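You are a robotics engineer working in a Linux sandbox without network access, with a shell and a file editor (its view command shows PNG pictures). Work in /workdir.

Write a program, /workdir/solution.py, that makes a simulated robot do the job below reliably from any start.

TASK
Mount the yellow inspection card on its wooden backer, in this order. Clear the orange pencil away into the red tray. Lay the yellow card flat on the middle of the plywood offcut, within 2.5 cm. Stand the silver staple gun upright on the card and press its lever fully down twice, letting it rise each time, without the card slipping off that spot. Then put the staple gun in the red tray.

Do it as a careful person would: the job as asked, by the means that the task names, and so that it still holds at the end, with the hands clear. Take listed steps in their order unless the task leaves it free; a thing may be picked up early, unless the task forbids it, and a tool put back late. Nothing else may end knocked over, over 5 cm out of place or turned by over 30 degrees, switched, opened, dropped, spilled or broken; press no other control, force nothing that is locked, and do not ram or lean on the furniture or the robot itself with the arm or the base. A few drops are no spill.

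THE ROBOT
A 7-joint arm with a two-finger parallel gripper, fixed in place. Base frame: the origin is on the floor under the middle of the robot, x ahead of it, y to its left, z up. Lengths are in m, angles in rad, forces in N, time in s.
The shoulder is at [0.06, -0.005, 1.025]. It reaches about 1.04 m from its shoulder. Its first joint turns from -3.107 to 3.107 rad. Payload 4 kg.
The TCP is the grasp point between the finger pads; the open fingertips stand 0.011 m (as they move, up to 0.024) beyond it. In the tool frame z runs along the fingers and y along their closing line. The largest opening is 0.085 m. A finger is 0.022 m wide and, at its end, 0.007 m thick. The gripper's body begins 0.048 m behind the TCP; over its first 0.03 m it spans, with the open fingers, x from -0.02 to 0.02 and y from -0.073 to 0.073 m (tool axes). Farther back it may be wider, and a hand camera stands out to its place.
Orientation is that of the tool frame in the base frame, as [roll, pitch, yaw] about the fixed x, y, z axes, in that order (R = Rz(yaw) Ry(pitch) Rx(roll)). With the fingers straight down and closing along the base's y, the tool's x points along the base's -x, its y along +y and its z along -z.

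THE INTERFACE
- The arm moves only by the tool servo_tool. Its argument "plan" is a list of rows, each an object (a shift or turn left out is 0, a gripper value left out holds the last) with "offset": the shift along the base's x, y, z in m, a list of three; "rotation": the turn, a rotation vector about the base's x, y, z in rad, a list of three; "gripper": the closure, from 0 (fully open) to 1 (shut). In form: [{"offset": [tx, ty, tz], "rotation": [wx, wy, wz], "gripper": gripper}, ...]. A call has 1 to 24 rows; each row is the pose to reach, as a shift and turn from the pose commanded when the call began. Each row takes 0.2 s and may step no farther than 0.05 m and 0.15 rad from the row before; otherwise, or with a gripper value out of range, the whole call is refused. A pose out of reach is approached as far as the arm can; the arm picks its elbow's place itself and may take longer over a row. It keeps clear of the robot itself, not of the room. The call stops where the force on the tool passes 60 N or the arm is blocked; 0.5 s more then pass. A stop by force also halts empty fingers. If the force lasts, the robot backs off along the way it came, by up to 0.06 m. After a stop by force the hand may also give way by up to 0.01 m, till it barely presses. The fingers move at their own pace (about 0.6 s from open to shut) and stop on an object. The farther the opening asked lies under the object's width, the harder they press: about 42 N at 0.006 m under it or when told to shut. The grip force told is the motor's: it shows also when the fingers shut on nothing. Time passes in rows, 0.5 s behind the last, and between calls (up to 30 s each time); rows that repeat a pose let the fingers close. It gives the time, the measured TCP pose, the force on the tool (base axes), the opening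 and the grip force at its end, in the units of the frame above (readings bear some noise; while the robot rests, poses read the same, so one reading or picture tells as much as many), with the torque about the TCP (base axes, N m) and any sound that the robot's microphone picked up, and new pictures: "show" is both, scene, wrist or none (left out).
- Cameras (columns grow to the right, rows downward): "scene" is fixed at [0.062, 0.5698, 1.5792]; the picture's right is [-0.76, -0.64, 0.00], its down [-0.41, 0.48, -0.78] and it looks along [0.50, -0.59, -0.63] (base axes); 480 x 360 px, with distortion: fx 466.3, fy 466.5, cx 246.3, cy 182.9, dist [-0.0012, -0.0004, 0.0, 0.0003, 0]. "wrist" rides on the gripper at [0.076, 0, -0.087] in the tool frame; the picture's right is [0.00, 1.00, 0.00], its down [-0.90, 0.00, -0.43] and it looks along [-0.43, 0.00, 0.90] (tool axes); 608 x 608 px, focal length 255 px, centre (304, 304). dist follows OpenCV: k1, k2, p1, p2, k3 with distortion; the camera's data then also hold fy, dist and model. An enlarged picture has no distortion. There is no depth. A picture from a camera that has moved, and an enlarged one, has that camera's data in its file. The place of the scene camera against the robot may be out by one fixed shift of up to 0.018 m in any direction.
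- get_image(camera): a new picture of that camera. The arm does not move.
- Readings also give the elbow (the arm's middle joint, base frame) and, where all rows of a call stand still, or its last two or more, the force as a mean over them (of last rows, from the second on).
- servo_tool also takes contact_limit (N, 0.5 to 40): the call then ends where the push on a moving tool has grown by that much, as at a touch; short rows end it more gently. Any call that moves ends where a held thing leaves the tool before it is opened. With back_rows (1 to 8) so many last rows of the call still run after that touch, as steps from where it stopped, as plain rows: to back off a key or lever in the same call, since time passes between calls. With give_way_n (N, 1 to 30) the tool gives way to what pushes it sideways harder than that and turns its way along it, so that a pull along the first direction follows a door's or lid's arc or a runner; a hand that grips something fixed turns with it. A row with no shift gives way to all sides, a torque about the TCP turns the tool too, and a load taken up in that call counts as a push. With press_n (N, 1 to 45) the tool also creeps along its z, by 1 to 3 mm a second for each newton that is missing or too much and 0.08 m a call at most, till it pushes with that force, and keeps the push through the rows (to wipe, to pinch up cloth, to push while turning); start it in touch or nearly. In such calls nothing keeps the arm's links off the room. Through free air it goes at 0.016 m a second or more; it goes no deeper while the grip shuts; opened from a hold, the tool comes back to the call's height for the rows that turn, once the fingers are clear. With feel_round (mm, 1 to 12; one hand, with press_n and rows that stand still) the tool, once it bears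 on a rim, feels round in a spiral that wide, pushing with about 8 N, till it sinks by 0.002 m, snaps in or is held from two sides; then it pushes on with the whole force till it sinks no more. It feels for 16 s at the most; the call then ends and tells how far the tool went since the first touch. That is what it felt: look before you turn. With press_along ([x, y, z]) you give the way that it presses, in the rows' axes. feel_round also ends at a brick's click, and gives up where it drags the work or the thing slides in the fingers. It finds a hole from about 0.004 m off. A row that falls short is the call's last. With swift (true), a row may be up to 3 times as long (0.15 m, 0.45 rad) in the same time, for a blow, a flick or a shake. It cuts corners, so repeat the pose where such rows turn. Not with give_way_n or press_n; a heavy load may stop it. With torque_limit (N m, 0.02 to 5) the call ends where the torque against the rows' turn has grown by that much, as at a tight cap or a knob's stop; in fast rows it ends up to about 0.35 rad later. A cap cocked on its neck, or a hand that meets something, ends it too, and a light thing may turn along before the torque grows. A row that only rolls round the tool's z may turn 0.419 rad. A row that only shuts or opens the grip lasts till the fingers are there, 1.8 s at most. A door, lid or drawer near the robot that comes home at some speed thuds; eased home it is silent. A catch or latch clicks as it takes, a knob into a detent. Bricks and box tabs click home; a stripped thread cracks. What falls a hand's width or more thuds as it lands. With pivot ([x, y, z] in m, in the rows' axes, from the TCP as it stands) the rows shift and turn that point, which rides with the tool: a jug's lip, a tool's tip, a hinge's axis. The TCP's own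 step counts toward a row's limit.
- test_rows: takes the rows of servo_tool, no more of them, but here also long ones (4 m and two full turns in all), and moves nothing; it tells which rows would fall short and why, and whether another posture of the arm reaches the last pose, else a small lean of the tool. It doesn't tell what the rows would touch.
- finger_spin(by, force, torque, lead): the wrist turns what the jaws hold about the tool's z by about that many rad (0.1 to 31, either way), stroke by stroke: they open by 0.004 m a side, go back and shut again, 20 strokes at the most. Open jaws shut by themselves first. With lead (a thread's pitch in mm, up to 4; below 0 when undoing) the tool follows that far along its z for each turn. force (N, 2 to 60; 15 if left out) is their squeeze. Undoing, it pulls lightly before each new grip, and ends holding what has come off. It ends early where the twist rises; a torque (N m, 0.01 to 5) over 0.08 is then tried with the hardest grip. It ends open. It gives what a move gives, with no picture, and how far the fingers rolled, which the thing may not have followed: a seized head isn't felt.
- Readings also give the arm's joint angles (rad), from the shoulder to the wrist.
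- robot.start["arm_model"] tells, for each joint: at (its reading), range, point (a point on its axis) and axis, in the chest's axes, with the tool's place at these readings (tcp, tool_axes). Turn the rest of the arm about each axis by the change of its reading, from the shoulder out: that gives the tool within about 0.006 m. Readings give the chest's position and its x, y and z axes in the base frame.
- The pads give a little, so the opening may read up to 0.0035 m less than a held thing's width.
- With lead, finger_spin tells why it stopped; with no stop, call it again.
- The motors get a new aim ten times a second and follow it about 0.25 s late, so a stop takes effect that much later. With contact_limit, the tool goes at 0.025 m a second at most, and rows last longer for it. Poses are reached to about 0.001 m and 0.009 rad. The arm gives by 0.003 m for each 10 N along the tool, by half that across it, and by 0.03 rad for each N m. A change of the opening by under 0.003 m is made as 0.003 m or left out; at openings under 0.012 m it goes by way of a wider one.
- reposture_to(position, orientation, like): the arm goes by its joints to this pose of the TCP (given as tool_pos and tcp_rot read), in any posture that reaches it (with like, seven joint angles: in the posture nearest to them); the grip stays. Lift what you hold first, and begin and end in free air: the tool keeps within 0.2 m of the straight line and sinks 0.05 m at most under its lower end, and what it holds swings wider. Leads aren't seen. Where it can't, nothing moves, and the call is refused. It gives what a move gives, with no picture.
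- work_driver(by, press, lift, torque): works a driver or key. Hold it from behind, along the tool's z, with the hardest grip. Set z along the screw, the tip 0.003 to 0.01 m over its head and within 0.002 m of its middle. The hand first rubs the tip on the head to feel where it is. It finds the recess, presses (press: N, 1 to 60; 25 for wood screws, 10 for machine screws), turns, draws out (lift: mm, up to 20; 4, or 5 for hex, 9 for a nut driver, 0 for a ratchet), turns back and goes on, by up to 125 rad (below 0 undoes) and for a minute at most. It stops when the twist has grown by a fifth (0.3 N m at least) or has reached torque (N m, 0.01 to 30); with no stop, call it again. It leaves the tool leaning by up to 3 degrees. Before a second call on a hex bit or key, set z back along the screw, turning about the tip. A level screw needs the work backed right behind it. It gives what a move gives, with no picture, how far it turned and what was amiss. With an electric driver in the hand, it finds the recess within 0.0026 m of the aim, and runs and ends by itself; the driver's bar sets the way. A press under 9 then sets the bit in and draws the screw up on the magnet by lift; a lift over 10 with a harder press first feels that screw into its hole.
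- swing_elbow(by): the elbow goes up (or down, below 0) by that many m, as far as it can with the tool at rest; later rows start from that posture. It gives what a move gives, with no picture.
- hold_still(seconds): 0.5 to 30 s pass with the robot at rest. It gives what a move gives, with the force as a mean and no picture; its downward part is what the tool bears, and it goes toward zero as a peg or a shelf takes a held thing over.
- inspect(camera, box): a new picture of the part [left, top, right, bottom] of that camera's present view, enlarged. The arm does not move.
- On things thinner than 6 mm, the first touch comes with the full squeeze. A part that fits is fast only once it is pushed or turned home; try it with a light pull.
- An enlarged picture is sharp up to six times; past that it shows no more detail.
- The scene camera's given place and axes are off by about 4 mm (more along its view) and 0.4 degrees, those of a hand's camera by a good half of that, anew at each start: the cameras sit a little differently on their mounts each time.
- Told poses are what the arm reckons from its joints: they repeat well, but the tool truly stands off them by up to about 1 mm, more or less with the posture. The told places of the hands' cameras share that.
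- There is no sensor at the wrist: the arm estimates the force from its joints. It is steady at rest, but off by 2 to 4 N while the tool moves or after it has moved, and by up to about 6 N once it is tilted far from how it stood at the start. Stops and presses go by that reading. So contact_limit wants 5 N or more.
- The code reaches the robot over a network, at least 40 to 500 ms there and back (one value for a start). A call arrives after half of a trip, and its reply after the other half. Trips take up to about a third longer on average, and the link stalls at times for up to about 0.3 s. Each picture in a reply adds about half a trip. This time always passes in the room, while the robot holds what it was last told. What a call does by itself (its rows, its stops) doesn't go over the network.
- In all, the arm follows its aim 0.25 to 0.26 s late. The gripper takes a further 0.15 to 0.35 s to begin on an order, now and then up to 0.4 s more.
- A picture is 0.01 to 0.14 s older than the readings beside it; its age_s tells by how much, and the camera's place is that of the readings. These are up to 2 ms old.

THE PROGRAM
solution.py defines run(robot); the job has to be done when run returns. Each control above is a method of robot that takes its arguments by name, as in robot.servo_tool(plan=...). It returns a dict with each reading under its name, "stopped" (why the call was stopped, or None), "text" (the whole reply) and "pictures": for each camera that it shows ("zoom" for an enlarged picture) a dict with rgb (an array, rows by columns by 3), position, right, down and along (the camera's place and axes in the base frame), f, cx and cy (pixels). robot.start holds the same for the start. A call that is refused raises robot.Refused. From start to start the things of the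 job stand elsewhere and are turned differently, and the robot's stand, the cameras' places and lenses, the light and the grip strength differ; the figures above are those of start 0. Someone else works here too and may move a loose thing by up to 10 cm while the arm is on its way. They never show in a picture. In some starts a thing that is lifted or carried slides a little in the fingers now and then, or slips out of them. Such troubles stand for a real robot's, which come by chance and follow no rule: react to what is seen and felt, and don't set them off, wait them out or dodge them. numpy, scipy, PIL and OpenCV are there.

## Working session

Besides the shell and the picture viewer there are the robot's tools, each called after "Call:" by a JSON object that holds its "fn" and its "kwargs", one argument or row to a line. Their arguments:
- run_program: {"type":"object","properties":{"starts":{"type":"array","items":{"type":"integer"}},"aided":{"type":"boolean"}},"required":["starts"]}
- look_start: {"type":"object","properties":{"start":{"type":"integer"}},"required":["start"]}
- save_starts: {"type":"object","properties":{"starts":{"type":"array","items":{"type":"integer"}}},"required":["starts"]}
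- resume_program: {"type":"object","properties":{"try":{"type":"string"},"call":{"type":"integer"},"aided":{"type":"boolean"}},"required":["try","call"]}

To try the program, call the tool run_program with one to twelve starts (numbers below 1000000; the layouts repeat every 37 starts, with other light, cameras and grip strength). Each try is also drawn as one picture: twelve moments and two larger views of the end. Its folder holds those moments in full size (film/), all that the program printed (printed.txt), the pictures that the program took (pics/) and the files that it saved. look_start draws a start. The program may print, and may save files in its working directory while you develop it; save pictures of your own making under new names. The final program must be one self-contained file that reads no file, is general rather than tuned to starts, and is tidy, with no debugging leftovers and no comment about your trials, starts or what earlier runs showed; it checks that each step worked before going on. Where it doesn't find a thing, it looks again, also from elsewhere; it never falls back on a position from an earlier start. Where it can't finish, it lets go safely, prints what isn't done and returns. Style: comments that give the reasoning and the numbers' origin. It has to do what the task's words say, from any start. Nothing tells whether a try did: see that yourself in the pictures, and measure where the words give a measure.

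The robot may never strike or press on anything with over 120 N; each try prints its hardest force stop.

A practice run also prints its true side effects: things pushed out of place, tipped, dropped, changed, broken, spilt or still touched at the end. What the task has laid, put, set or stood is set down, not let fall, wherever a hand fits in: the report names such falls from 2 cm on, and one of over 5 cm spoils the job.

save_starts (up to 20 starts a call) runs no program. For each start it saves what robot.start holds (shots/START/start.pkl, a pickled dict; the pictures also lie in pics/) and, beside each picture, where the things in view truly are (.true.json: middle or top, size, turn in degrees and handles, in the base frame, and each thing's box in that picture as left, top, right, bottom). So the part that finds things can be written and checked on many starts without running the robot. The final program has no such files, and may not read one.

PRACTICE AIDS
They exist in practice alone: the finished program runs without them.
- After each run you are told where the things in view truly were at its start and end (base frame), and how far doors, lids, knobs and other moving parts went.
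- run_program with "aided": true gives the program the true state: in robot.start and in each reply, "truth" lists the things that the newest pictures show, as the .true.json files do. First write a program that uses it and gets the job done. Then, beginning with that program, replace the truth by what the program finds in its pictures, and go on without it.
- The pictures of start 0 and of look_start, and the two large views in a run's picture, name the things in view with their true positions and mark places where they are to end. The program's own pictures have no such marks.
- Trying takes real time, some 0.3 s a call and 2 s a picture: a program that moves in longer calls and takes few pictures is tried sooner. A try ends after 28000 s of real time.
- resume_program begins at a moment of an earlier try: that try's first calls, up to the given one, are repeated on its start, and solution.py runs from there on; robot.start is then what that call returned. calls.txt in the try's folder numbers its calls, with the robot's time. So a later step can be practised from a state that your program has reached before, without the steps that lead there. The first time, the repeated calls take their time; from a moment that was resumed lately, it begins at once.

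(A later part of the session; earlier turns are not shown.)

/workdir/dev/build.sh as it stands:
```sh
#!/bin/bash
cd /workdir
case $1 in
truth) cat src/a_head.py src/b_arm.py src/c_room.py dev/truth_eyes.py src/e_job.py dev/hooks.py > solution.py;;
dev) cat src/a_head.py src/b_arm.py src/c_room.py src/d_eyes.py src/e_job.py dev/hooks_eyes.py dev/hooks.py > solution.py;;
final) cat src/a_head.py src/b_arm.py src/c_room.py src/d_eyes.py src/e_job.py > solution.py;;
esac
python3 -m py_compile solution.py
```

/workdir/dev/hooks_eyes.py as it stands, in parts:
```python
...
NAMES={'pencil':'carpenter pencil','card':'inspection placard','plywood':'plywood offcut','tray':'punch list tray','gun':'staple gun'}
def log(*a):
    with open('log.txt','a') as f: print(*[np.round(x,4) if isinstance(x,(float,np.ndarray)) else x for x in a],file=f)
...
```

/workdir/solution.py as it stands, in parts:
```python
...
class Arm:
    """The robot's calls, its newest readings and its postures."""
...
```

Call:
{"fn": "run_program", "kwargs": {
  "starts": [7030,7031,7032,7033,7034,7035,7036,7037,7038,7039,7040,7041]
}}

```text
start 7030: the program ran to its end; ended at 382 s after 191 calls; force stops 0; side effects: none; picture: runs/037_start7030/film.png
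truly, at the start (base frame, m): carpenter pencil middle [0.47, -0.031, 0.902], turned -90.0 degrees; punch list tray top [0.656, 0.279, 0.884], turned -3.0 degrees; inspection placard middle [0.681, -0.124, 0.881], turned 0.0 degrees; plywood offcut middle [0.47, -0.019, 0.889], turned -112.0 degrees; staple gun middle [0.641, 0.06, 0.93], turned -118.0 degrees; staple gun lever middle [0.646, 0.069, 1.003], turned to -0.0 degrees (shut 0.0, open 17.0); impact driver direction switch middle [0.794, 0.049, 1.126], turned to 0.0 degrees (shut 0.0, open 50.0); punch list tray middle [0.656, 0.279, 0.91], turned -3.0 degrees
truly, at the end (base frame, m): carpenter pencil middle [0.668, 0.249, 0.888], turned -3.0 degrees; punch list tray top [0.656, 0.279, 0.884], turned -3.0 degrees; inspection placard middle [0.479, -0.019, 0.899], turned 54.0 degrees; plywood offcut middle [0.472, -0.019, 0.889], turned -112.0 degrees; staple gun middle [0.66, 0.292, 0.934], turned -3.0 degrees; staple gun lever middle [0.65, 0.292, 1.007], turned to -0.0 degrees (shut 0.0, open 17.0); impact driver direction switch middle [0.794, 0.049, 1.126], turned to 0.0 degrees (shut 0.0, open 50.0); impact driver middle [0.798, 0.07, 1.028], turned 80.0 degrees; impact driver chuck middle [0.809, 0.134, 1.088], turned to -0.0 degrees (shut 0.0, open 360.0); battery pack middle [0.8, 0.083, 0.909], turned 80.0 degrees
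truly, parts that move: staple gun lever turns from 0 (shut) to 17 (open) degrees: -0 at the start, -0 to 17 on the way, -0 at the end; impact driver direction switch turns from 0 (shut) to 50 (open) degrees: 0 at the start, 0 to 0 on the way, 0 at the end; impact driver chuck turns from 0 (shut) to 360 (open) degrees: -0 at the start, -0 to -0 on the way, -0 at the end; cordless drill direction switch turns from 0 (shut) to 50 (open) degrees: -0 at the start, -0 to -0 on the way, -0 at the end; cordless drill chuck turns from 0 (shut) to 360 (open) degrees: 0 at the start, 0 to 0 on the way, 0 at the end; battery pack release button turns from 0 (shut) to 14 (open) degrees: -0 at the start, -0 to -0 on the way, -0 at the end; end cabinet top drawer slides from 0 (shut) to 400 (open) mm: 0 at the start, 0 to 0 on the way, 0 at the end; cordless drill trigger slides from 0 (shut) to 8 (open) mm: -0 at the start, -0 to -0 on the way, -0 at the end
Done.

start 7031: the program ran to its end; ended at 506 s after 225 calls; force stops 0; side effects: none; picture: runs/037_start7031/film.png
truly, at the start (base frame, m): carpenter pencil middle [0.469, 0.08, 0.902], turned 180.0 degrees; punch list tray top [0.797, -0.071, 0.884], turned 96.0 degrees; inspection placard middle [0.336, -0.408, 0.881], turned -90.0 degrees; plywood offcut middle [0.481, 0.08, 0.889], turned 158.0 degrees; staple gun middle [0.363, -0.104, 0.93], turned -33.0 degrees; staple gun lever middle [0.355, -0.099, 1.003], turned to -0.0 degrees (shut 0.0, open 17.0); impact driver direction switch middle [0.549, -0.244, 1.126], turned to 0.0 degrees (shut 0.0, open 50.0); impact driver middle [0.57, -0.248, 1.028], turned -10.0 degrees; impact driver chuck middle [0.634, -0.259, 1.088], turned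 to -0.0 degrees (shut 0.0, open 360.0); cordless drill direction switch middle [0.467, -0.36, 1.126], turned to -0.0 degrees (shut 0.0, open 50.0); impact driver trigger middle [0.616, -0.256, 1.029], slid to -0.0 (shut 0.0, open 0.008); cordless drill chuck middle [0.571, -0.322, 1.088], turned to 0.0 degrees (shut 0.0, open 360.0); cordless drill middle [0.488, -0.352, 1.028], turned 20.0 degrees; cordless drill trigger middle [0.531, -0.337, 1.029], slid to -0.0 (shut 0.0, open 0.008); battery pack middle [0.583, -0.25, 0.909], turned -10.0 degrees
truly, at the end (base frame, m): carpenter pencil middle [0.768, -0.061, 0.888], turned 96.0 degrees; inspection placard middle [0.489, 0.09, 0.899], turned -22.0 degrees; plywood offcut middle [0.484, 0.08, 0.889], turned 157.0 degrees; staple gun middle [0.819, -0.055, 0.934], turned 96.0 degrees; staple gun lever middle [0.82, -0.065, 1.007], turned to -0.0 degrees (shut 0.0, open 17.0); impact driver direction switch middle [0.549, -0.244, 1.126], turned to 0.0 degrees (shut 0.0, open 50.0); impact driver middle [0.57, -0.248, 1.028], turned -10.0 degrees; impact driver trigger middle [0.616, -0.256, 1.029], slid to -0.0 (shut 0.0, open 0.008); impact driver chuck middle [0.634, -0.259, 1.088], turned to -0.0 degrees (shut 0.0, open 360.0); battery pack middle [0.583, -0.25, 0.909], turned -10.0 degrees; cordless drill chuck middle [0.571, -0.322, 1.088], turned to 0.0 degrees (shut 0.0, open 360.0); cordless drill middle [0.488, -0.352, 1.028], turned 20.0 degrees; cordless drill direction switch middle [0.467, -0.36, 1.126], turned to -0.0 degrees (shut 0.0, open 50.0); battery pack release button middle [0.642, -0.26, 0.921], turned to -0.0 degrees (shut 0.0, open 14.0); punch list tray middle [0.797, -0.071, 0.91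], turned 96.0 degrees; battery pack release button middle [0.556, -0.328, 0.921], turned to -0.0 degrees (shut 0.0, open 14.0)
truly, parts that move: staple gun lever turns from 0 (shut) to 17 (open) degrees: -0 at the start, -0 to 17 on the way, -0 at the end; impact driver direction switch turns from 0 (shut) to 50 (open) degrees: 0 at the start, 0 to 0 on the way, 0 at the end; impact driver chuck turns from 0 (shut) to 360 (open) degrees: -0 at the start, -0 to -0 on the way, -0 at the end; cordless drill direction switch turns from 0 (shut) to 50 (open) degrees: -0 at the start, -0 to -0 on the way, -0 at the end; impact driver trigger slides from 0 (shut) to 8 (open) mm: -0 at the start, -0 to -0 on the way, -0 at the end; cordless drill chuck turns from 0 (shut) to 360 (open) degrees: 0 at the start, 0 to 0 on the way, 0 at the end; cordless drill trigger slides from 0 (shut) to 8 (open) mm: -0 at the start, -0 to -0 on the way, -0 at the end; battery pack release button turns from 0 (shut) to 14 (open) degrees: -0 at the start, -0 to -0 on the way, -0 at the end
Setback: the card was moved. Looking again.
Done.

start 7032: the program ran to its end; ended at 422 s after 208 calls; force stops 0; side effects: none; picture: runs/037_start7032/film.png
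truly, at the start (base frame, m): carpenter pencil middle [0.42, 0.019, 0.902], turned -90.0 degrees; punch list tray top [0.497, 0.301, 0.884], turned -3.0 degrees; inspection placard middle [0.605, -0.083, 0.881], turned 0.0 degrees; plywood offcut middle [0.42, 0.031, 0.889], turned -112.0 degrees; staple gun middle [0.59, 0.08, 0.93], turned -90.0 degrees; staple gun lever middle [0.59, 0.09, 1.003], turned to -0.0 degrees (shut 0.0, open 17.0)
truly, at the end (base frame, m): carpenter pencil middle [0.51, 0.326, 0.888], turned -3.0 degrees; punch list tray top [0.497, 0.301, 0.884], turned -3.0 degrees; inspection placard middle [0.426, 0.034, 0.899], turned 46.0 degrees; plywood offcut middle [0.422, 0.031, 0.889], turned -112.0 degrees; staple gun middle [0.493, 0.268, 0.934], turned -3.0 degrees; staple gun lever middle [0.483, 0.269, 1.007], turned to -0.0 degrees (shut 0.0, open 17.0); punch list tray middle [0.497, 0.301, 0.91], turned -3.0 degrees; impact driver direction switch middle [0.744, 0.099, 1.126], turned to 0.0 degrees (shut 0.0, open 50.0); impact driver middle [0.748, 0.12, 1.028], turned 80.0 degrees; impact driver trigger middle [0.756, 0.166, 1.029], slid to -0.0 (shut 0.0, open 0.008); impact driver chuck middle [0.759, 0.184, 1.088], turned to -0.0 degrees (shut 0.0, open 360.0); battery pack middle [0.75, 0.133, 0.909], turned 80.0 degrees
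truly, parts that move: staple gun lever turns from 0 (shut) to 17 (open) degrees: -0 at the start, -0 to 17 on the way, -0 at the end; impact driver direction switch turns from 0 (shut) to 50 (open) degrees: 0 at the start, 0 to 0 on the way, 0 at the end; impact driver chuck turns from 0 (shut) to 360 (open) degrees: -0 at the start, -0 to -0 on the way, -0 at the end; impact driver trigger slides from 0 (shut) to 8 (open) mm: -0 at the start, -0 to -0 on the way, -0 at the end; cordless drill chuck turns from 0 (shut) to 360 (open) degrees: 0 at the start, 0 to 0 on the way, 0 at the end; cordless drill direction switch turns from 0 (shut) to 50 (open) degrees: -0 at the start, -0 to -0 on the way, -0 at the end; battery pack release button turns from 0 (shut) to 14 (open) degrees: -0 at the start, -0 to -0 on the way, -0 at the end; cordless drill trigger slides from 0 (shut) to 8 (open) mm: -0 at the start, -0 to -0 on the way, -0 at the end
Setback: the card was moved. Looking again.
Done.

start 7033: the program ran to its end; ended at 416 s after 203 calls; force stops 0; side effects: none; picture: runs/037_start7033/film.png
truly, at the start (base frame, m): carpenter pencil middle [0.42, -0.031, 0.902], turned -90.0 degrees; punch list tray top [0.504, 0.24, 0.884], turned 7.0 degrees; inspection placard middle [0.659, -0.142, 0.881], turned 0.0 degrees; plywood offcut middle [0.42, -0.019, 0.889], turned -112.0 degrees; staple gun middle [0.628, 0.005, 0.93], turned 66.0 degrees; staple gun lever middle [0.624, -0.004, 1.003], turned to -0.0 degrees (shut 0.0, open 17.0)
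truly, at the end (base frame, m): carpenter pencil middle [0.513, 0.271, 0.888], turned 7.0 degrees; punch list tray top [0.504, 0.24, 0.884], turned 7.0 degrees; inspection placard middle [0.424, -0.02, 0.899], turned 47.0 degrees; plywood offcut middle [0.423, -0.019, 0.889], turned -112.0 degrees; staple gun middle [0.506, 0.221, 0.934], turned 7.0 degrees; staple gun lever middle [0.496, 0.22, 1.007], turned to -0.0 degrees (shut 0.0, open 17.0); punch list tray middle [0.504, 0.24, 0.91], turned 7.0 degrees; impact driver direction switch middle [0.744, 0.049, 1.126], turned to 0.0 degrees (shut 0.0, open 50.0); impact driver middle [0.748, 0.07, 1.028], turned 80.0 degrees; impact driver trigger middle [0.756, 0.116, 1.029], slid to -0.0 (shut 0.0, open 0.008); impact driver chuck middle [0.759, 0.134, 1.088], turned to -0.0 degrees (shut 0.0, open 360.0); battery pack middle [0.75, 0.083, 0.909], turned 80.0 degrees; battery pack release button middle [0.76, 0.142, 0.921], turned to -0.0 degrees (shut 0.0, open 14.0)
truly, parts that move: staple gun lever turns from 0 (shut) to 17 (open) degrees: -0 at the start, -0 to 17 on the way, -0 at the end; impact driver direction switch turns from 0 (shut) to 50 (open) degrees: 0 at the start, 0 to 0 on the way, 0 at the end; impact driver chuck turns from 0 (shut) to 360 (open) degrees: -0 at the start, -0 to -0 on the way, -0 at the end; impact driver trigger slides from 0 (shut) to 8 (open) mm: -0 at the start, -0 to -0 on the way, -0 at the end; cordless drill chuck turns from 0 (shut) to 360 (open) degrees: 0 at the start, 0 to 0 on the way, 0 at the end; cordless drill direction switch turns from 0 (shut) to 50 (open) degrees: -0 at the start, -0 to -0 on the way, -0 at the end; cordless drill trigger slides from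 0 (shut) to 8 (open) mm: -0 at the start, -0 to -0 on the way, -0 at the end; battery pack release button turns from 0 (shut) to 14 (open) degrees: -0 at the start, -0 to -0 on the way, -0 at the end
Done.

start 7034: the program ran to its end; ended at 425 s after 203 calls; force stops 0; side effects: none; picture: runs/037_start7034/film.png
truly, at the start (base frame, m): carpenter pencil middle [0.42, -0.081, 0.902], turned -90.0 degrees; punch list tray top [0.559, 0.24, 0.884], turned 8.0 degrees; inspection placard middle [0.674, -0.182, 0.881], turned 0.0 degrees; plywood offcut middle [0.42, -0.069, 0.889], turned -112.0 degrees; staple gun middle [0.627, -0.088, 0.93], turned 179.0 degrees; staple gun lever middle [0.637, -0.088, 1.003], turned to -0.0 degrees (shut 0.0, open 17.0); impact driver direction switch middle [0.744, -0.001, 1.126], turned to 0.0 degrees (shut 0.0, open 50.0)
truly, at the end (base frame, m): carpenter pencil middle [0.576, 0.215, 0.888], turned 8.0 degrees; punch list tray top [0.559, 0.24, 0.884], turned 8.0 degrees; inspection placard middle [0.43, -0.068, 0.899], turned 46.0 degrees; plywood offcut middle [0.422, -0.069, 0.889], turned -113.0 degrees; staple gun middle [0.548, 0.253, 0.934], turned -171.0 degrees; staple gun lever middle [0.558, 0.255, 1.007], turned to -0.0 degrees (shut 0.0, open 17.0); impact driver direction switch middle [0.744, -0.001, 1.126], turned to 0.0 degrees (shut 0.0, open 50.0); impact driver middle [0.748, 0.02, 1.028], turned 80.0 degrees; impact driver chuck middle [0.759, 0.084, 1.088], turned to -0.0 degrees (shut 0.0, open 360.0); punch list tray middle [0.559, 0.24, 0.91], turned 8.0 degrees; battery pack middle [0.75, 0.033, 0.909], turned 80.0 degrees
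truly, parts that move: staple gun lever turns from 0 (shut) to 17 (open) degrees: -0 at the start, -0 to 17 on the way, -0 at the end; impact driver direction switch turns from 0 (shut) to 50 (open) degrees: 0 at the start, 0 to 0 on the way, 0 at the end; impact driver chuck turns from 0 (shut) to 360 (open) degrees: -0 at the start, -0 to -0 on the way, -0 at the end; cordless drill chuck turns from 0 (shut) to 360 (open) degrees: 0 at the start, 0 to 0 on the way, 0 at the end; impact driver trigger slides from 0 (shut) to 8 (open) mm: -0 at the start, -0 to -0 on the way, -0 at the end; cordless drill direction switch turns from 0 (shut) to 50 (open) degrees: -0 at the start, -0 to -0 on the way, -0 at the end; cordless drill trigger slides from 0 (shut) to 8 (open) mm: -0 at the start, -0 to -0 on the way, -0 at the end; battery pack release button turns from 0 (shut) to 14 (open) degrees: -0 at the start, -0 to -0 on the way, -0 at the end
Done.

start 7035: the program ran to its end; ended at 431 s after 211 calls; force stops 0; side effects: none; picture: runs/037_start7035/film.png
truly, at the start (base frame, m): carpenter pencil middle [0.42, -0.031, 0.902], turned -90.0 degrees; punch list tray top [0.479, 0.289, 0.884], turned 7.0 degrees; inspection placard middle [0.651, -0.15, 0.881], turned 0.0 degrees; plywood offcut middle [0.42, -0.019, 0.889], turned -112.0 degrees; staple gun middle [0.64, 0.065, 0.93], turned 83.0 degrees; staple gun lever middle [0.639, 0.055, 1.003], turned to -0.0 degrees (shut 0.0, open 17.0); impact driver direction switch middle [0.744, 0.049, 1.126], turned to 0.0 degrees (shut 0.0, open 50.0); impact driver middle [0.748, 0.07, 1.028], turned 80.0 degrees; impact driver chuck middle [0.759, 0.134, 1.088], turned to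 -0.0 degrees (shut 0.0, open 360.0); impact driver trigger middle [0.756, 0.116, 1.029], slid to -0.0 (shut 0.0, open 0.008); punch list tray middle [0.479, 0.289, 0.91], turned 7.0 degrees
truly, at the end (base frame, m): carpenter pencil middle [0.495, 0.257, 0.888], turned 7.0 degrees; punch list tray top [0.479, 0.289, 0.884], turned 7.0 degrees; inspection placard middle [0.424, -0.019, 0.899], turned 54.0 degrees; plywood offcut middle [0.423, -0.019, 0.889], turned -112.0 degrees; staple gun middle [0.477, 0.301, 0.934], turned -172.0 degrees; staple gun lever middle [0.487, 0.302, 1.007], turned to -0.0 degrees (shut 0.0, open 17.0); impact driver direction switch middle [0.744, 0.049, 1.126], turned to 0.0 degrees (shut 0.0, open 50.0); impact driver middle [0.748, 0.07, 1.028], turned 80.0 degrees; impact driver chuck middle [0.759, 0.134, 1.088], turned to -0.0 degrees (shut 0.0, open 360.0); punch list tray middle [0.479, 0.289, 0.91], turned 7.0 degrees; battery pack middle [0.75, 0.083, 0.909], turned 80.0 degrees
truly, parts that move: staple gun lever turns from 0 (shut) to 17 (open) degrees: -0 at the start, -0 to 17 on the way, -0 at the end; impact driver direction switch turns from 0 (shut) to 50 (open) degrees: 0 at the start, 0 to 0 on the way, 0 at the end; impact driver chuck turns from 0 (shut) to 360 (open) degrees: -0 at the start, -0 to -0 on the way, -0 at the end; impact driver trigger slides from 0 (shut) to 8 (open) mm: -0 at the start, -0 to -0 on the way, -0 at the end; cordless drill chuck turns from 0 (shut) to 360 (open) degrees: 0 at the start, 0 to 0 on the way, 0 at the end; cordless drill direction switch turns from 0 (shut) to 50 (open) degrees: -0 at the start, -0 to -0 on the way, -0 at the end; cordless drill trigger slides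 from 0 (shut) to 8 (open) mm: -0 at the start, -0 to -0 on the way, -0 at the end; battery pack release button turns from 0 (shut) to 14 (open) degrees: -0 at the start, -0 to -0 on the way, -0 at the end
Done.

start 7036: the program ran to its end; ended at 434 s after 197 calls; force stops 0; side effects: none; picture: runs/037_start7036/film.png
truly, at the start (base frame, m): carpenter pencil middle [0.42, -0.081, 0.902], turned -90.0 degrees; punch list tray top [0.653, 0.217, 0.884], turned -6.0 degrees; inspection placard middle [0.705, -0.185, 0.881], turned 0.0 degrees; plywood offcut middle [0.42, -0.069, 0.889], turned -112.0 degrees; staple gun middle [0.59, -0.02, 0.93], turned -90.0 degrees; staple gun lever middle [0.59, -0.01, 1.003], turned to -0.0 degrees (shut 0.0, open 17.0); pipe wrench middle [0.495, 0.569, 1.095], turned -32.0 degrees; punch list tray middle [0.653, 0.217, 0.91], turned -6.0 degrees
truly, at the end (base frame, m): inspection placard middle [0.429, -0.065, 0.899], turned 47.0 degrees; plywood offcut middle [0.422, -0.07, 0.889], turned -113.0 degrees; impact driver direction switch middle [0.744, -0.001, 1.126], turned to 0.0 degrees (shut 0.0, open 50.0); impact driver middle [0.748, 0.02, 1.028], turned 80.0 degrees; impact driver trigger middle [0.756, 0.066, 1.029], slid to -0.0 (shut 0.0, open 0.008); impact driver chuck middle [0.759, 0.084, 1.088], turned to -0.0 degrees (shut 0.0, open 360.0); battery pack middle [0.75, 0.033, 0.909], turned 80.0 degrees
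truly, parts that move: staple gun lever turns from 0 (shut) to 17 (open) degrees: -0 at the start, -0 to 17 on the way, -0 at the end; impact driver direction switch turns from 0 (shut) to 50 (open) degrees: 0 at the start, 0 to 0 on the way, 0 at the end; impact driver chuck turns from 0 (shut) to 360 (open) degrees: -0 at the start, -0 to -0 on the way, -0 at the end; impact driver trigger slides from 0 (shut) to 8 (open) mm: -0 at the start, -0 to -0 on the way, -0 at the end; cordless drill chuck turns from 0 (shut) to 360 (open) degrees: 0 at the start, 0 to 0 on the way, 0 at the end; cordless drill direction switch turns from 0 (shut) to 50 (open) degrees: -0 at the start, -0 to -0 on the way, -0 at the end; cordless drill trigger slides from 0 (shut) to 8 (open) mm: -0 at the start, -0 to -0 on the way, -0 at the end; battery pack release button turns from 0 (shut) to 14 (open) degrees: -0 at the start, -0 to -0 on the way, -0 at the end
Done.

start 7037: the program ran to its end; ended at 447 s after 206 calls; force stops 0; side effects: none; picture: runs/037_start7037/film.png
truly, at the start (base frame, m): carpenter pencil middle [0.42, 0.019, 0.902], turned -90.0 degrees; punch list tray top [0.455, 0.315, 0.884], turned -149.0 degrees; inspection placard middle [0.787, -0.112, 0.881], turned 0.0 degrees; plywood offcut middle [0.42, 0.031, 0.889], turned -112.0 degrees; staple gun middle [0.581, -0.064, 0.93], turned -102.0 degrees; staple gun lever middle [0.583, -0.054, 1.003], turned to -0.0 degrees (shut 0.0, open 17.0)
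truly, at the end (base frame, m): carpenter pencil middle [0.482, 0.296, 0.888], turned 31.0 degrees; punch list tray top [0.455, 0.315, 0.884], turned -149.0 degrees; inspection placard middle [0.422, 0.033, 0.899], turned 46.0 degrees; plywood offcut middle [0.422, 0.031, 0.889], turned -113.0 degrees; staple gun middle [0.446, 0.333, 0.934], turned -150.0 degrees; staple gun lever middle [0.454, 0.338, 1.007], turned to -0.0 degrees (shut 0.0, open 17.0); punch list tray middle [0.455, 0.315, 0.91], turned -149.0 degrees; impact driver direction switch middle [0.744, 0.099, 1.126], turned to 0.0 degrees (shut 0.0, open 50.0); impact driver middle [0.748, 0.12, 1.028], turned 80.0 degrees; impact driver trigger middle [0.756, 0.166, 1.029], slid to -0.0 (shut 0.0, open 0.008); impact driver chuck middle [0.759, 0.184, 1.088], turned to -0.0 degrees (shut 0.0, open 360.0)
truly, parts that move: staple gun lever turns from 0 (shut) to 17 (open) degrees: -0 at the start, -0 to 17 on the way, -0 at the end; impact driver direction switch turns from 0 (shut) to 50 (open) degrees: 0 at the start, 0 to 0 on the way, 0 at the end; impact driver chuck turns from 0 (shut) to 360 (open) degrees: -0 at the start, -0 to -0 on the way, -0 at the end; impact driver trigger slides from 0 (shut) to 8 (open) mm: -0 at the start, -0 to -0 on the way, -0 at the end; cordless drill chuck turns from 0 (shut) to 360 (open) degrees: 0 at the start, 0 to 0 on the way, 0 at the end; cordless drill direction switch turns from 0 (shut) to 50 (open) degrees: -0 at the start, -0 to -0 on the way, -0 at the end; battery pack release button turns from 0 (shut) to 14 (open) degrees: -0 at the start, -0 to -0 on the way, -0 at the end; cordless drill trigger slides from 0 (shut) to 8 (open) mm: -0 at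 the start, -0 to -0 on the way, -0 at the end
Done.

start 7038: the program ran to its end; ended at 432 s after 212 calls; force stops 0; side effects: none; picture: runs/037_start7038/film.png
truly, at the start (base frame, m): carpenter pencil middle [0.42, -0.031, 0.902], turned -90.0 degrees; punch list tray top [0.466, 0.281, 0.884], turned -7.0 degrees; inspection placard middle [0.643, -0.164, 0.881], turned 0.0 degrees; plywood offcut middle [0.42, -0.019, 0.889], turned -112.0 degrees; staple gun middle [0.633, 0.037, 0.93], turned 92.0 degrees; staple gun lever middle [0.633, 0.027, 1.003], turned to -0.0 degrees (shut 0.0, open 17.0); punch list tray middle [0.466, 0.281, 0.91], turned -7.0 degrees; impact driver chuck middle [0.759, 0.134, 1.088], turned to -0.0 degrees (shut 0.0, open 360.0); pipe wrench middle [0.495, 0.619, 1.095], turned -32.0 degrees; impact driver trigger middle [0.756, 0.116, 1.029], slid to -0.0 (shut 0.0, open 0.008); impact driver middle [0.748, 0.07, 1.028], turned 80.0 degrees
truly, at the end (base frame, m): inspection placard middle [0.43, -0.014, 0.899], turned 47.0 degrees; plywood offcut middle [0.422, -0.019, 0.889], turned -112.0 degrees; staple gun middle [0.461, 0.25, 0.934], turned 173.0 degrees; staple gun lever middle [0.471, 0.249, 1.007], turned to -0.0 degrees (shut 0.0, open 17.0); impact driver middle [0.748, 0.07, 1.028], turned 80.0 degrees; punch list tray middle [0.466, 0.281, 0.91], turned -7.0 degrees; impact driver chuck middle [0.759, 0.134, 1.088], turned to -0.0 degrees (shut 0.0, open 360.0); battery pack middle [0.75, 0.083, 0.909], turned 80.0 degrees
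truly, parts that move: staple gun lever turns from 0 (shut) to 17 (open) degrees: -0 at the start, -0 to 17 on the way, -0 at the end; impact driver chuck turns from 0 (shut) to 360 (open) degrees: -0 at the start, -0 to -0 on the way, -0 at the end; impact driver trigger slides from 0 (shut) to 8 (open) mm: -0 at the start, -0 to -0 on the way, -0 at the end; impact driver direction switch turns from 0 (shut) to 50 (open) degrees: 0 at the start, 0 to 0 on the way, 0 at the end; cordless drill chuck turns from 0 (shut) to 360 (open) degrees: 0 at the start, 0 to 0 on the way, 0 at the end; cordless drill direction switch turns from 0 (shut) to 50 (open) degrees: -0 at the start, -0 to -0 on the way, -0 at the end; cordless drill trigger slides from 0 (shut) to 8 (open) mm: -0 at the start, -0 to -0 on the way, -0 at the end; battery pack release button turns from 0 (shut) to 14 (open) degrees: -0 at the start, -0 to -0 on the way, -0 at the end
Setback: the card was moved. Looking again.
Done.

start 7039: the program ran to its end; ended at 505 s after 236 calls; force stops 0; side effects: none; picture: runs/037_start7039/film.png
truly, at the start (base frame, m): carpenter pencil middle [0.42, 0.019, 0.902], turned -90.0 degrees; punch list tray top [0.59, 0.3, 0.884], turned 0.0 degrees; inspection placard middle [0.891, -0.112, 0.881], turned 0.0 degrees; plywood offcut middle [0.42, 0.031, 0.889], turned -112.0 degrees; staple gun middle [0.599, 0.117, 0.93], turned -44.0 degrees; staple gun lever middle [0.592, 0.124, 1.003], turned to -0.0 degrees (shut 0.0, open 17.0); impact driver direction switch middle [0.744, 0.099, 1.126], turned to 0.0 degrees (shut 0.0, open 50.0); impact driver middle [0.748, 0.12, 1.028], turned 80.0 degrees
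truly, at the end (base frame, m): punch list tray top [0.59, 0.3, 0.884], turned 0.0 degrees; inspection placard middle [0.424, 0.032, 0.899], turned 60.0 degrees; plywood offcut middle [0.422, 0.031, 0.889], turned -113.0 degrees; staple gun middle [0.59, 0.278, 0.934], turned 0.0 degrees; staple gun lever middle [0.58, 0.278, 1.007], turned to -0.0 degrees (shut 0.0, open 17.0); impact driver direction switch middle [0.744, 0.099, 1.126], turned to 0.0 degrees (shut 0.0, open 50.0); punch list tray middle [0.59, 0.3, 0.91], turned 0.0 degrees; impact driver middle [0.748, 0.12, 1.028], turned 80.0 degrees; impact driver chuck middle [0.759, 0.184, 1.088], turned to -0.0 degrees (shut 0.0, open 360.0); battery pack middle [0.75, 0.133, 0.909], turned 80.0 degrees
truly, parts that move: staple gun lever turns from 0 (shut) to 17 (open) degrees: -0 at the start, -0 to 17 on the way, -0 at the end; impact driver direction switch turns from 0 (shut) to 50 (open) degrees: 0 at the start, 0 to 0 on the way, 0 at the end; impact driver chuck turns from 0 (shut) to 360 (open) degrees: -0 at the start, -0 to -0 on the way, -0 at the end; impact driver trigger slides from 0 (shut) to 8 (open) mm: -0 at the start, -0 to -0 on the way, -0 at the end; cordless drill chuck turns from 0 (shut) to 360 (open) degrees: 0 at the start, 0 to 0 on the way, 0 at the end; cordless drill direction switch turns from 0 (shut) to 50 (open) degrees: -0 at the start, -0 to -0 on the way, -0 at the end; battery pack release button turns from 0 (shut) to 14 (open) degrees: -0 at the start, -0 to -0 on the way, -0 at the end; cordless drill trigger slides from 0 (shut) to 8 (open) mm: -0 at the start, -0 to -0 on the way, -0 at the end
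Setback: the card was moved. Looking again.
Done.

start 7040: the program ran to its end; ended at 436 s after 195 calls; force stops 0; side effects: none; picture: runs/037_start7040/film.png
truly, at the start (base frame, m): carpenter pencil middle [0.47, -0.031, 0.902], turned -90.0 degrees; punch list tray top [0.594, 0.274, 0.884], turned -2.0 degrees; inspection placard middle [0.722, -0.156, 0.881], turned 0.0 degrees; plywood offcut middle [0.47, -0.019, 0.889], turned -112.0 degrees; staple gun middle [0.63, 0.056, 0.93], turned 67.0 degrees; staple gun lever middle [0.626, 0.047, 1.003], turned to -0.0 degrees (shut 0.0, open 17.0)
truly, at the end (base frame, m): carpenter pencil middle [0.605, 0.244, 0.888], turned -3.0 degrees; punch list tray top [0.594, 0.274, 0.884], turned -2.0 degrees; inspection placard middle [0.477, -0.014, 0.899], turned 54.0 degrees; plywood offcut middle [0.472, -0.019, 0.889], turned -112.0 degrees; staple gun middle [0.583, 0.285, 0.934], turned 178.0 degrees; staple gun lever middle [0.593, 0.285, 1.007], turned to -0.0 degrees (shut 0.0, open 17.0); punch list tray middle [0.594, 0.274, 0.91], turned -2.0 degrees; impact driver direction switch middle [0.794, 0.049, 1.126], turned to 0.0 degrees (shut 0.0, open 50.0); impact driver middle [0.798, 0.07, 1.028], turned 80.0 degrees; impact driver trigger middle [0.806, 0.116, 1.029], slid to -0.0 (shut 0.0, open 0.008); impact driver chuck middle [0.809, 0.134, 1.088], turned to -0.0 degrees (shut 0.0, open 360.0); battery pack middle [0.8, 0.083, 0.909], turned 80.0 degrees; battery pack release button middle [0.81, 0.142, 0.921], turned to -0.0 degrees (shut 0.0, open 14.0)
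truly, parts that move: staple gun lever turns from 0 (shut) to 17 (open) degrees: -0 at the start, -0 to 17 on the way, -0 at the end; impact driver direction switch turns from 0 (shut) to 50 (open) degrees: 0 at the start, 0 to 0 on the way, 0 at the end; impact driver chuck turns from 0 (shut) to 360 (open) degrees: -0 at the start, -0 to -0 on the way, -0 at the end; impact driver trigger slides from 0 (shut) to 8 (open) mm: -0 at the start, -0 to -0 on the way, -0 at the end; cordless drill chuck turns from 0 (shut) to 360 (open) degrees: 0 at the start, 0 to 0 on the way, 0 at the end; cordless drill direction switch turns from 0 (shut) to 50 (open) degrees: -0 at the start, -0 to -0 on the way, -0 at the end; battery pack release button turns from 0 (shut) to 14 (open) degrees: -0 at the start, -0 to -0 on the way, -0 at the end; cordless drill trigger slides from 0 (shut) to 8 (open) mm: -0 at the start, -0 to -0 on the way, -0 at the end
Done.

start 7041: the program ran to its end; ended at 829 s after 406 calls; force stops 0; side effects: stapler tipped; stapler was dropped, not set down; staple gun was let fall 7 cm into its place; picture: runs/037_start7041/film.png
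truly, at the start (base frame, m): carpenter pencil middle [0.42, -0.031, 0.902], turned -90.0 degrees; punch list tray top [0.517, 0.296, 0.884], turned 175.0 degrees; inspection placard middle [0.729, -0.147, 0.881], turned 0.0 degrees; plywood offcut middle [0.42, -0.019, 0.889], turned -112.0 degrees; staple gun middle [0.612, -0.079, 0.93], turned -81.0 degrees; staple gun lever middle [0.61, -0.069, 1.003], turned to -0.0 degrees (shut 0.0, open 17.0)
truly, at the end (base frame, m): carpenter pencil middle [0.533, 0.278, 0.888], turned -15.0 degrees; punch list tray top [0.53, 0.312, 0.884], turned 165.0 degrees; inspection placard middle [0.43, -0.018, 0.899], turned 54.0 degrees; plywood offcut middle [0.422, -0.019, 0.889], turned -112.0 degrees; staple gun middle [0.437, 0.18, 0.925], turned 170.0 degrees; staple gun lever middle [0.455, 0.242, 0.961], turned to -0.0 degrees (shut 0.0, open 17.0); impact driver direction switch middle [0.744, 0.049, 1.126], turned to 0.0 degrees (shut 0.0, open 50.0); impact driver chuck middle [0.759, 0.134, 1.088], turned to -0.0 degrees (shut 0.0, open 360.0); impact driver middle [0.748, 0.07, 1.028], turned 80.0 degrees; cordless drill chuck middle [0.822, 0.071, 1.088], turned to 0.0 degrees (shut 0.0, open 360.0); impact driver trigger middle [0.756, 0.116, 1.029], slid to -0.0 (shut 0.0, open 0.008); cordless drill direction switch middle [0.86, -0.033, 1.126], turned to -0.0 degrees (shut 0.0, open 50.0); cordless drill trigger middle [0.837, 0.031, 1.029], slid to -0.0 (shut 0.0, open 0.008); cordless drill middle [0.852, -0.012, 1.028], turned 110.0 degrees; battery pack middle [0.75, 0.083, 0.909], turned 80.0 degrees; battery pack release button middle [0.76, 0.142, 0.921], turned to -0.0 degrees (shut 0.0, open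 14.0)
truly, parts that move: staple gun lever turns from 0 (shut) to 17 (open) degrees: -0 at the start, -0 to 17 on the way, -0 at the end; impact driver direction switch turns from 0 (shut) to 50 (open) degrees: 0 at the start, 0 to 0 on the way, 0 at the end; impact driver chuck turns from 0 (shut) to 360 (open) degrees: -0 at the start, -0 to -0 on the way, -0 at the end; impact driver trigger slides from 0 (shut) to 8 (open) mm: -0 at the start, -0 to -0 on the way, -0 at the end; cordless drill chuck turns from 0 (shut) to 360 (open) degrees: 0 at the start, 0 to 0 on the way, 0 at the end; cordless drill direction switch turns from 0 (shut) to 50 (open) degrees: -0 at the start, -0 to -0 on the way, -0 at the end; battery pack release button turns from 0 (shut) to 14 (open) degrees: -0 at the start, -0 to -0 on the way, -0 at the end; cordless drill trigger slides from 0 (shut) to 8 (open) mm: -0 at the start, -0 to -0 on the way, -0 at the end
Setback: the jaws shut to 0 mm, which is not the card. Looking again.
Setback: the gun slid down in the fingers. Looking again.
Setback: the gun slid down in the fingers. Looking again.
Setback: the arm was stopped. Looking again.
Stopped, as the gun cannot be found. Not done: putting the staple gun in the tray.
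```

View /workdir/runs/037_start7041/film.png

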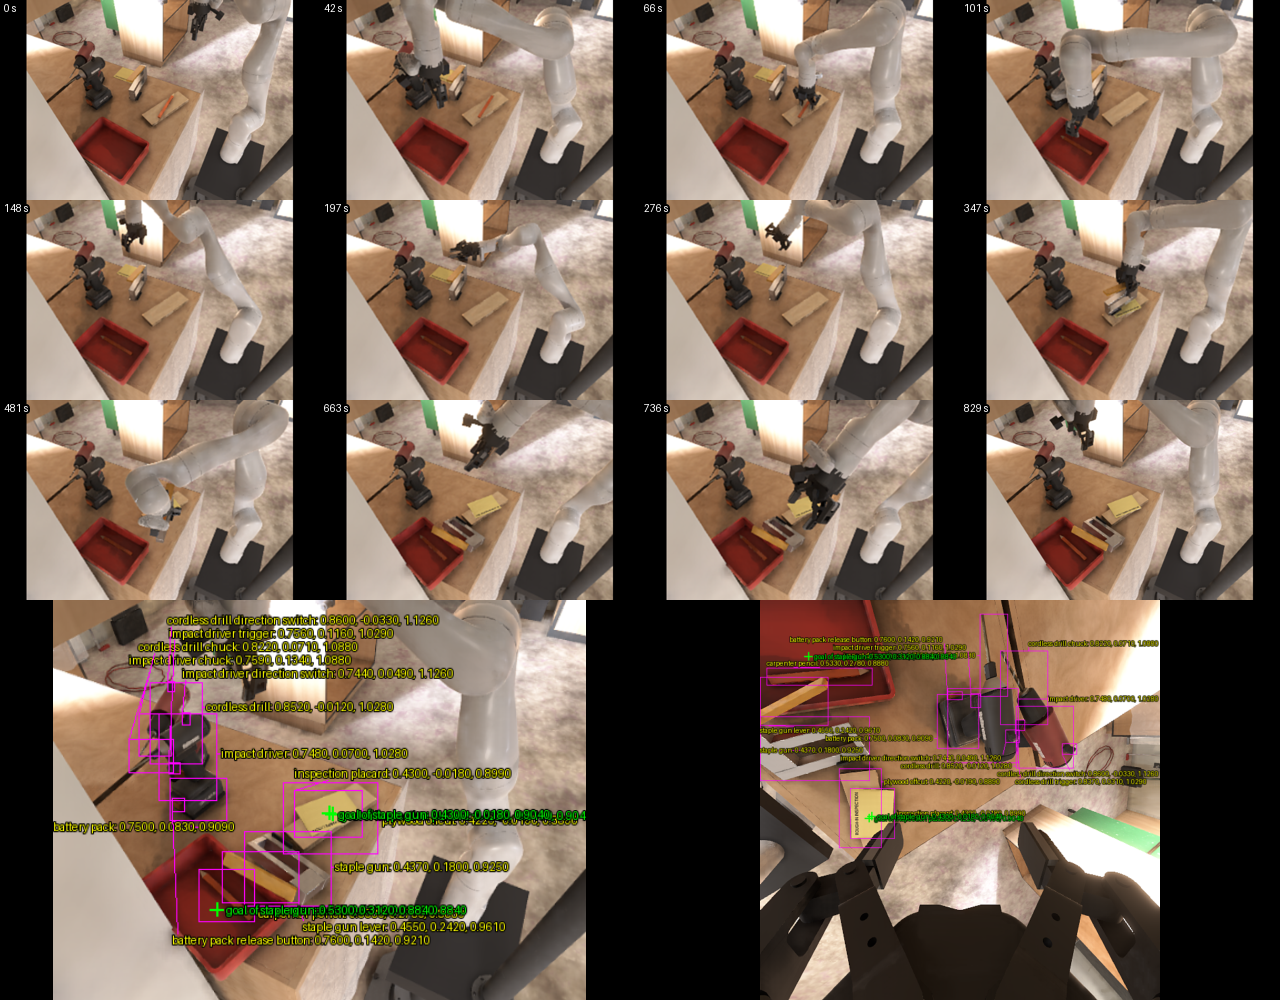

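```bash
cd /workdir; ls runs/037_start7041 runs/037_start7041/pics | tr '\n' ' '; sed -n '195,330p' runs/037_start7041/calls.txt | cut -c1-200
```

```text
runs/037_start7041: calls.txt film film.png pics printed.txt solution.py  runs/037_start7041/pics: 000_scene.json 000_scene.png 000_wrist.json 000_wrist.png 003_wrist.json 003_wrist.png 005_wrist.json 005_wrist.png 008_wrist.json 008_wrist.png 012_wrist.json 012_wrist.png 015_wrist.json 015_wrist.png 018_wrist.json 018_wrist.png 020_wrist.json 020_wrist.png 025_wrist.json 025_wrist.png 028_wrist.json 028_wrist.png 048_wrist.json 048_wrist.png 064_wrist.json 064_wrist.png 068_wrist.json 068_wrist.png 071_wrist.json 071_wrist.png 081_wrist.json 081_wrist.png 090_wrist.json 090_wrist.png 094_wrist.json 094_wrist.png 097_wrist.json 097_wrist.png 119_wrist.json 119_wrist.png 122_wrist.json 122_wrist.png 131_wrist.json 131_wrist.png 139_wrist.json 139_wrist.png 143_wrist.json 143_wrist.png 146_wrist.json 146_wrist.png 176_wrist.json 176_wrist.png 178_wrist.json 178_wrist.png 181_wrist.json 181_wrist.png 193_wrist.json 193_wrist.png 202_wrist.json 202_wrist.png 205_wrist.json 205_wrist.png 221_wrist.json 221_wrist.png 223_wrist.json 223_wrist.png 239_wrist.json 239_wrist.png 243_wrist.json 243_wrist.png 247_wrist.json 247_wrist.png 249_wrist.json 249_wrist.png 294_wrist.json 294_wrist.png 297_wrist.json 297_wrist.png 300_wrist.json 300_wrist.png 303_wrist.json 303_wrist.png 338_wrist.json 338_wrist.png 340_wrist.json 340_wrist.png 343_wrist.json 343_wrist.png 346_wrist.json 346_wrist.png 363_wrist.json 363_wrist.png 365_wrist.json 365_wrist.png 367_wrist.json 367_wrist.png 369_wrist.json 369_wrist.png 372_wrist.json 372_wrist.png 375_wrist.json 375_wrist.png 379_wrist.json 379_wrist.png 383_wrist.json 383_wrist.png 387_wrist.json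 387_wrist.png 389_wrist.json 389_wrist.png 391_wrist.json 391_wrist.png 395_wrist.json 395_wrist.png 397_wrist.json 397_wrist.png 399_wrist.json 399_wrist.png 402_wrist.json 402_wrist.png 405_wrist.json 405_wrist.png 408_wrist.json 408_wrist.png 411_wrist.json 411_wrist.png 415_wrist.json 415_wrist.png 419_wrist.json 419_wrist.png 421_wrist.json 421_wrist.png 423_wrist.json 423_wrist.png 426_wrist.json 426_wrist.png 429_wrist.json 429_wrist.png 432_wrist.json 432_wrist.png 435_wrist.json 435_wrist.png 438_wrist.json 438_wrist.png 441_wrist.json 441_wrist.png 444_wrist.json 444_wrist.png 447_wrist.json 447_wrist.png 452_wrist.json 452_wrist.png 454_wrist.json 454_wrist.png 456_wrist.json 456_wrist.png 195 408.9 s servo_tool
196 413.5 s servo_tool
197 414.5 s servo_tool
198 416.0 s servo_tool
199 418.4 s servo_tool
200 418.4 s get_image
201 423.2 s servo_tool
202 424.5 s servo_tool
203 425.8 s swing_elbow
204 425.9 s get_image
205 430.4 s servo_tool
206 431.8 s servo_tool
207 431.9 s get_image
208 438.8 s servo_tool
209 438.9 s get_image
210 443.4 s servo_tool
211 444.7 s servo_tool
212 447.7 s servo_tool
213 449.7 s servo_tool
214 451.7 s servo_tool
215 453.6 s servo_tool
216 455.4 s servo_tool
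217 456.8 s servo_tool
218 458.2 s servo_tool
219 459.6 s servo_tool
220 461.0 s servo_tool
221 462.4 s servo_tool
222 463.5 s swing_elbow
223 464.9 s servo_tool
224 466.2 s swing_elbow
225 467.6 s servo_tool
226 468.7 s swing_elbow
227 470.6 s servo_tool
228 471.4 s servo_tool
229 473.2 s servo_tool
230 475.0 s servo_tool
231 476.5 s servo_tool
232 477.9 s servo_tool
233 479.3 s servo_tool
234 480.7 s servo_tool
235 482.2 s servo_tool
236 483.6 s servo_tool
237 485.0 s servo_tool
238 486.4 s servo_tool
239 487.8 s servo_tool
240 489.2 s servo_tool
241 490.6 s servo_tool
242 491.6 s servo_tool
243 492.4 s servo_tool
244 495.4 s servo_tool
245 497.8 s servo_tool
246 499.1 s servo_tool
247 501.1 s servo_tool
248 503.4 s servo_tool
249 506.6 s servo_tool
250 508.6 s servo_tool
251 508.7 s get_image
252 513.4 s servo_tool
253 514.7 s servo_tool
254 514.8 s get_image
255 519.0 s servo_tool
256 520.4 s servo_tool
257 520.4 s get_image
258 525.9 s servo_tool
259 527.3 s servo_tool
260 527.4 s get_image
261 531.2 s servo_tool
262 532.5 s servo_tool
263 535.5 s servo_tool
264 537.5 s servo_tool
265 539.7 s servo_tool
266 541.1 s servo_tool
267 543.2 s servo_tool
268 544.6 s servo_tool
269 546.1 s servo_tool
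270 547.5 s servo_tool
271 548.9 s servo_tool
272 550.3 s servo_tool
273 551.7 s servo_tool
274 553.1 s servo_tool
275 554.5 s servo_tool
276 555.9 s servo_tool
277 557.3 s servo_tool
278 558.1 s servo_tool
279 559.9 s servo_tool
280 561.7 s servo_tool
281 563.1 s servo_tool
282 563.9 s servo_tool
283 566.9 s servo_tool
284 569.9 s servo_tool
285 573.0 s servo_tool
286 575.1 s servo_tool
287 576.4 s servo_tool
288 578.4 s servo_tool
289 580.8 s servo_tool
290 583.8 s servo_tool
291 585.2 s servo_tool
292 587.2 s servo_tool
293 587.3 s get_image
294 591.8 s servo_tool
295 591.9 s get_image
296 596.1 s servo_tool
297 596.2 s get_image
298 601.8 s servo_tool
299 603.1 s servo_tool
300 603.2 s get_image
301 607.8 s servo_tool
302 609.1 s servo_tool
303 612.1 s servo_tool
304 614.1 s servo_tool
305 616.3 s servo_tool
306 617.7 s servo_tool
307 619.6 s servo_tool
308 621.0 s servo_tool
309 622.4 s servo_tool
310 623.6 s servo_tool
311 624.4 s servo_tool
312 626.4 s servo_tool
313 628.8 s servo_tool
314 631.8 s servo_tool
315 634.2 s servo_tool
316 634.3 s get_image
317 639.0 s servo_tool
318 639.1 s get_image
319 642.4 s servo_tool
320 642.5 s get_image
321 645.8 s servo_tool
322 645.8 s get_image
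323 652.5 s servo_tool
324 653.4 s swing_elbow
325 653.5 s get_image
326 656.8 s servo_tool
327 658.2 s servo_tool
328 658.3 s get_image
329 661.7 s servo_tool
330 662.9 s servo_tool
```

```bash
cd /workdir; cat > dev/hooks_hold.py <<'EOF'

# ---- verbose log while something is held; with truth, also the true pose in the hand
_read2=Arm.read
def _rd2(self,reply):
    _read2(self,reply)
    J=globals().get('JOB'); h=getattr(J,'held',None)
    if h and h.name in VERBOSE:
        log('  hold',h.name,'t',reply['clock'],self.pose.p,'F',self.force,'T',np.array(reply['ft_torque']),'w',self.opening,'grip',reply['finger_force'],sys._getframe(3).f_code.co_name,(reply['stopped'] or '')[:90],[l for l in reply['text'].split('\n') if l.startswith('heard')])
        if PEEK:
            r=self.robot.get_image(camera='wrist'); SNAPS2[0]+=1
            for t in r.get('truth') or ():
                if t['name']==NAMES[h.name]:
                    log('      true',SNAPS2[0],'in hand',(np.array(t['centre'])-self.pose.p)@self.pose.R,'tilt',t['tilt'],'yaw',t['yaw'],'z',t['foot_top_z'])
            pickle.dump(dict(pic=r['pictures']['wrist'],all=r.get('truth'),pose=tuple(self.pose),opening=self.opening,held=h.name,load=h.load),open(f'h{SNAPS2[0]:03d}.pkl','wb'))
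Arm.read=_rd2
VERBOSE=('gun',); PEEK=True; SNAPS2=[0]
EOF
dev/build.sh dev; cat dev/hooks_hold.py >> solution.py; python3 -m py_compile solution.py
```

```text
(no output)
```

Call:
{"fn": "run_program", "kwargs": {
  "starts": [7041],
  "aided": true
}}

```text
start 7041: the program ran to its end; ended at 1299 s after 865 calls; force stops 0; side effects: staple gun was let fall 5 cm into its place; picture: runs/038_start7041/film.png
truly, at the start (base frame, m): carpenter pencil middle [0.42, -0.031, 0.902], turned -90.0 degrees; punch list tray top [0.517, 0.296, 0.884], turned 175.0 degrees; inspection placard middle [0.729, -0.147, 0.881], turned 0.0 degrees; plywood offcut middle [0.42, -0.019, 0.889], turned -112.0 degrees; staple gun middle [0.612, -0.079, 0.93], turned -81.0 degrees; staple gun lever middle [0.61, -0.069, 1.003], turned to -0.0 degrees (shut 0.0, open 17.0)
truly, at the end (base frame, m): carpenter pencil middle [0.529, 0.284, 0.888], turned -5.0 degrees; punch list tray top [0.52, 0.312, 0.884], turned 175.0 degrees; inspection placard middle [0.425, -0.022, 0.899], turned 129.0 degrees; plywood offcut middle [0.427, -0.02, 0.889], turned -112.0 degrees; staple gun middle [0.505, 0.177, 0.93], turned -179.0 degrees; staple gun lever middle [0.515, 0.177, 1.003], turned to -0.0 degrees (shut 0.0, open 17.0); punch list tray middle [0.52, 0.312, 0.91], turned 175.0 degrees; impact driver direction switch middle [0.744, 0.049, 1.126], turned to 0.0 degrees (shut 0.0, open 50.0); impact driver chuck middle [0.759, 0.134, 1.088], turned to -0.0 degrees (shut 0.0, open 360.0); impact driver middle [0.748, 0.07, 1.028], turned 80.0 degrees; impact driver trigger middle [0.756, 0.116, 1.029], slid to -0.0 (shut 0.0, open 0.008); battery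 pack release button middle [0.76, 0.142, 0.921], turned to -0.0 degrees (shut 0.0, open 14.0); cordless drill chuck middle [0.822, 0.071, 1.088], turned to 0.0 degrees (shut 0.0, open 360.0); battery pack middle [0.75, 0.083, 0.909], turned 80.0 degrees; cordless drill middle [0.852, -0.012, 1.028], turned 110.0 degrees
truly, parts that move: staple gun lever turns from 0 (shut) to 17 (open) degrees: -0 at the start, -0 to 17 on the way, -0 at the end; impact driver direction switch turns from 0 (shut) to 50 (open) degrees: 0 at the start, 0 to 0 on the way, 0 at the end; impact driver chuck turns from 0 (shut) to 360 (open) degrees: -0 at the start, -0 to -0 on the way, -0 at the end; impact driver trigger slides from 0 (shut) to 8 (open) mm: -0 at the start, -0 to -0 on the way, -0 at the end; cordless drill chuck turns from 0 (shut) to 360 (open) degrees: 0 at the start, 0 to 0 on the way, 0 at the end; cordless drill direction switch turns from 0 (shut) to 50 (open) degrees: -0 at the start, -0 to -0 on the way, -0 at the end; battery pack release button turns from 0 (shut) to 14 (open) degrees: -0 at the start, -0 to -0 on the way, -0 at the end; cordless drill trigger slides from 0 (shut) to 8 (open) mm: -0 at the start, -0 to -0 on the way, -0 at the end
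Setback: the gun slid down in the fingers. Looking again.
Setback: the gun slid down in the fingers. Looking again.
Setback: the gun slid down in the fingers. Looking again.
Setback: the gun slid down in the fingers. Looking again.
Setback: the gun slid down in the fingers. Looking again.
Setback: the arm was stopped. Looking again.
Setback: the gun slid down in the fingers. Looking again.
Stopped, as too many tries went wrong. Not done: putting the staple gun in the tray.
```

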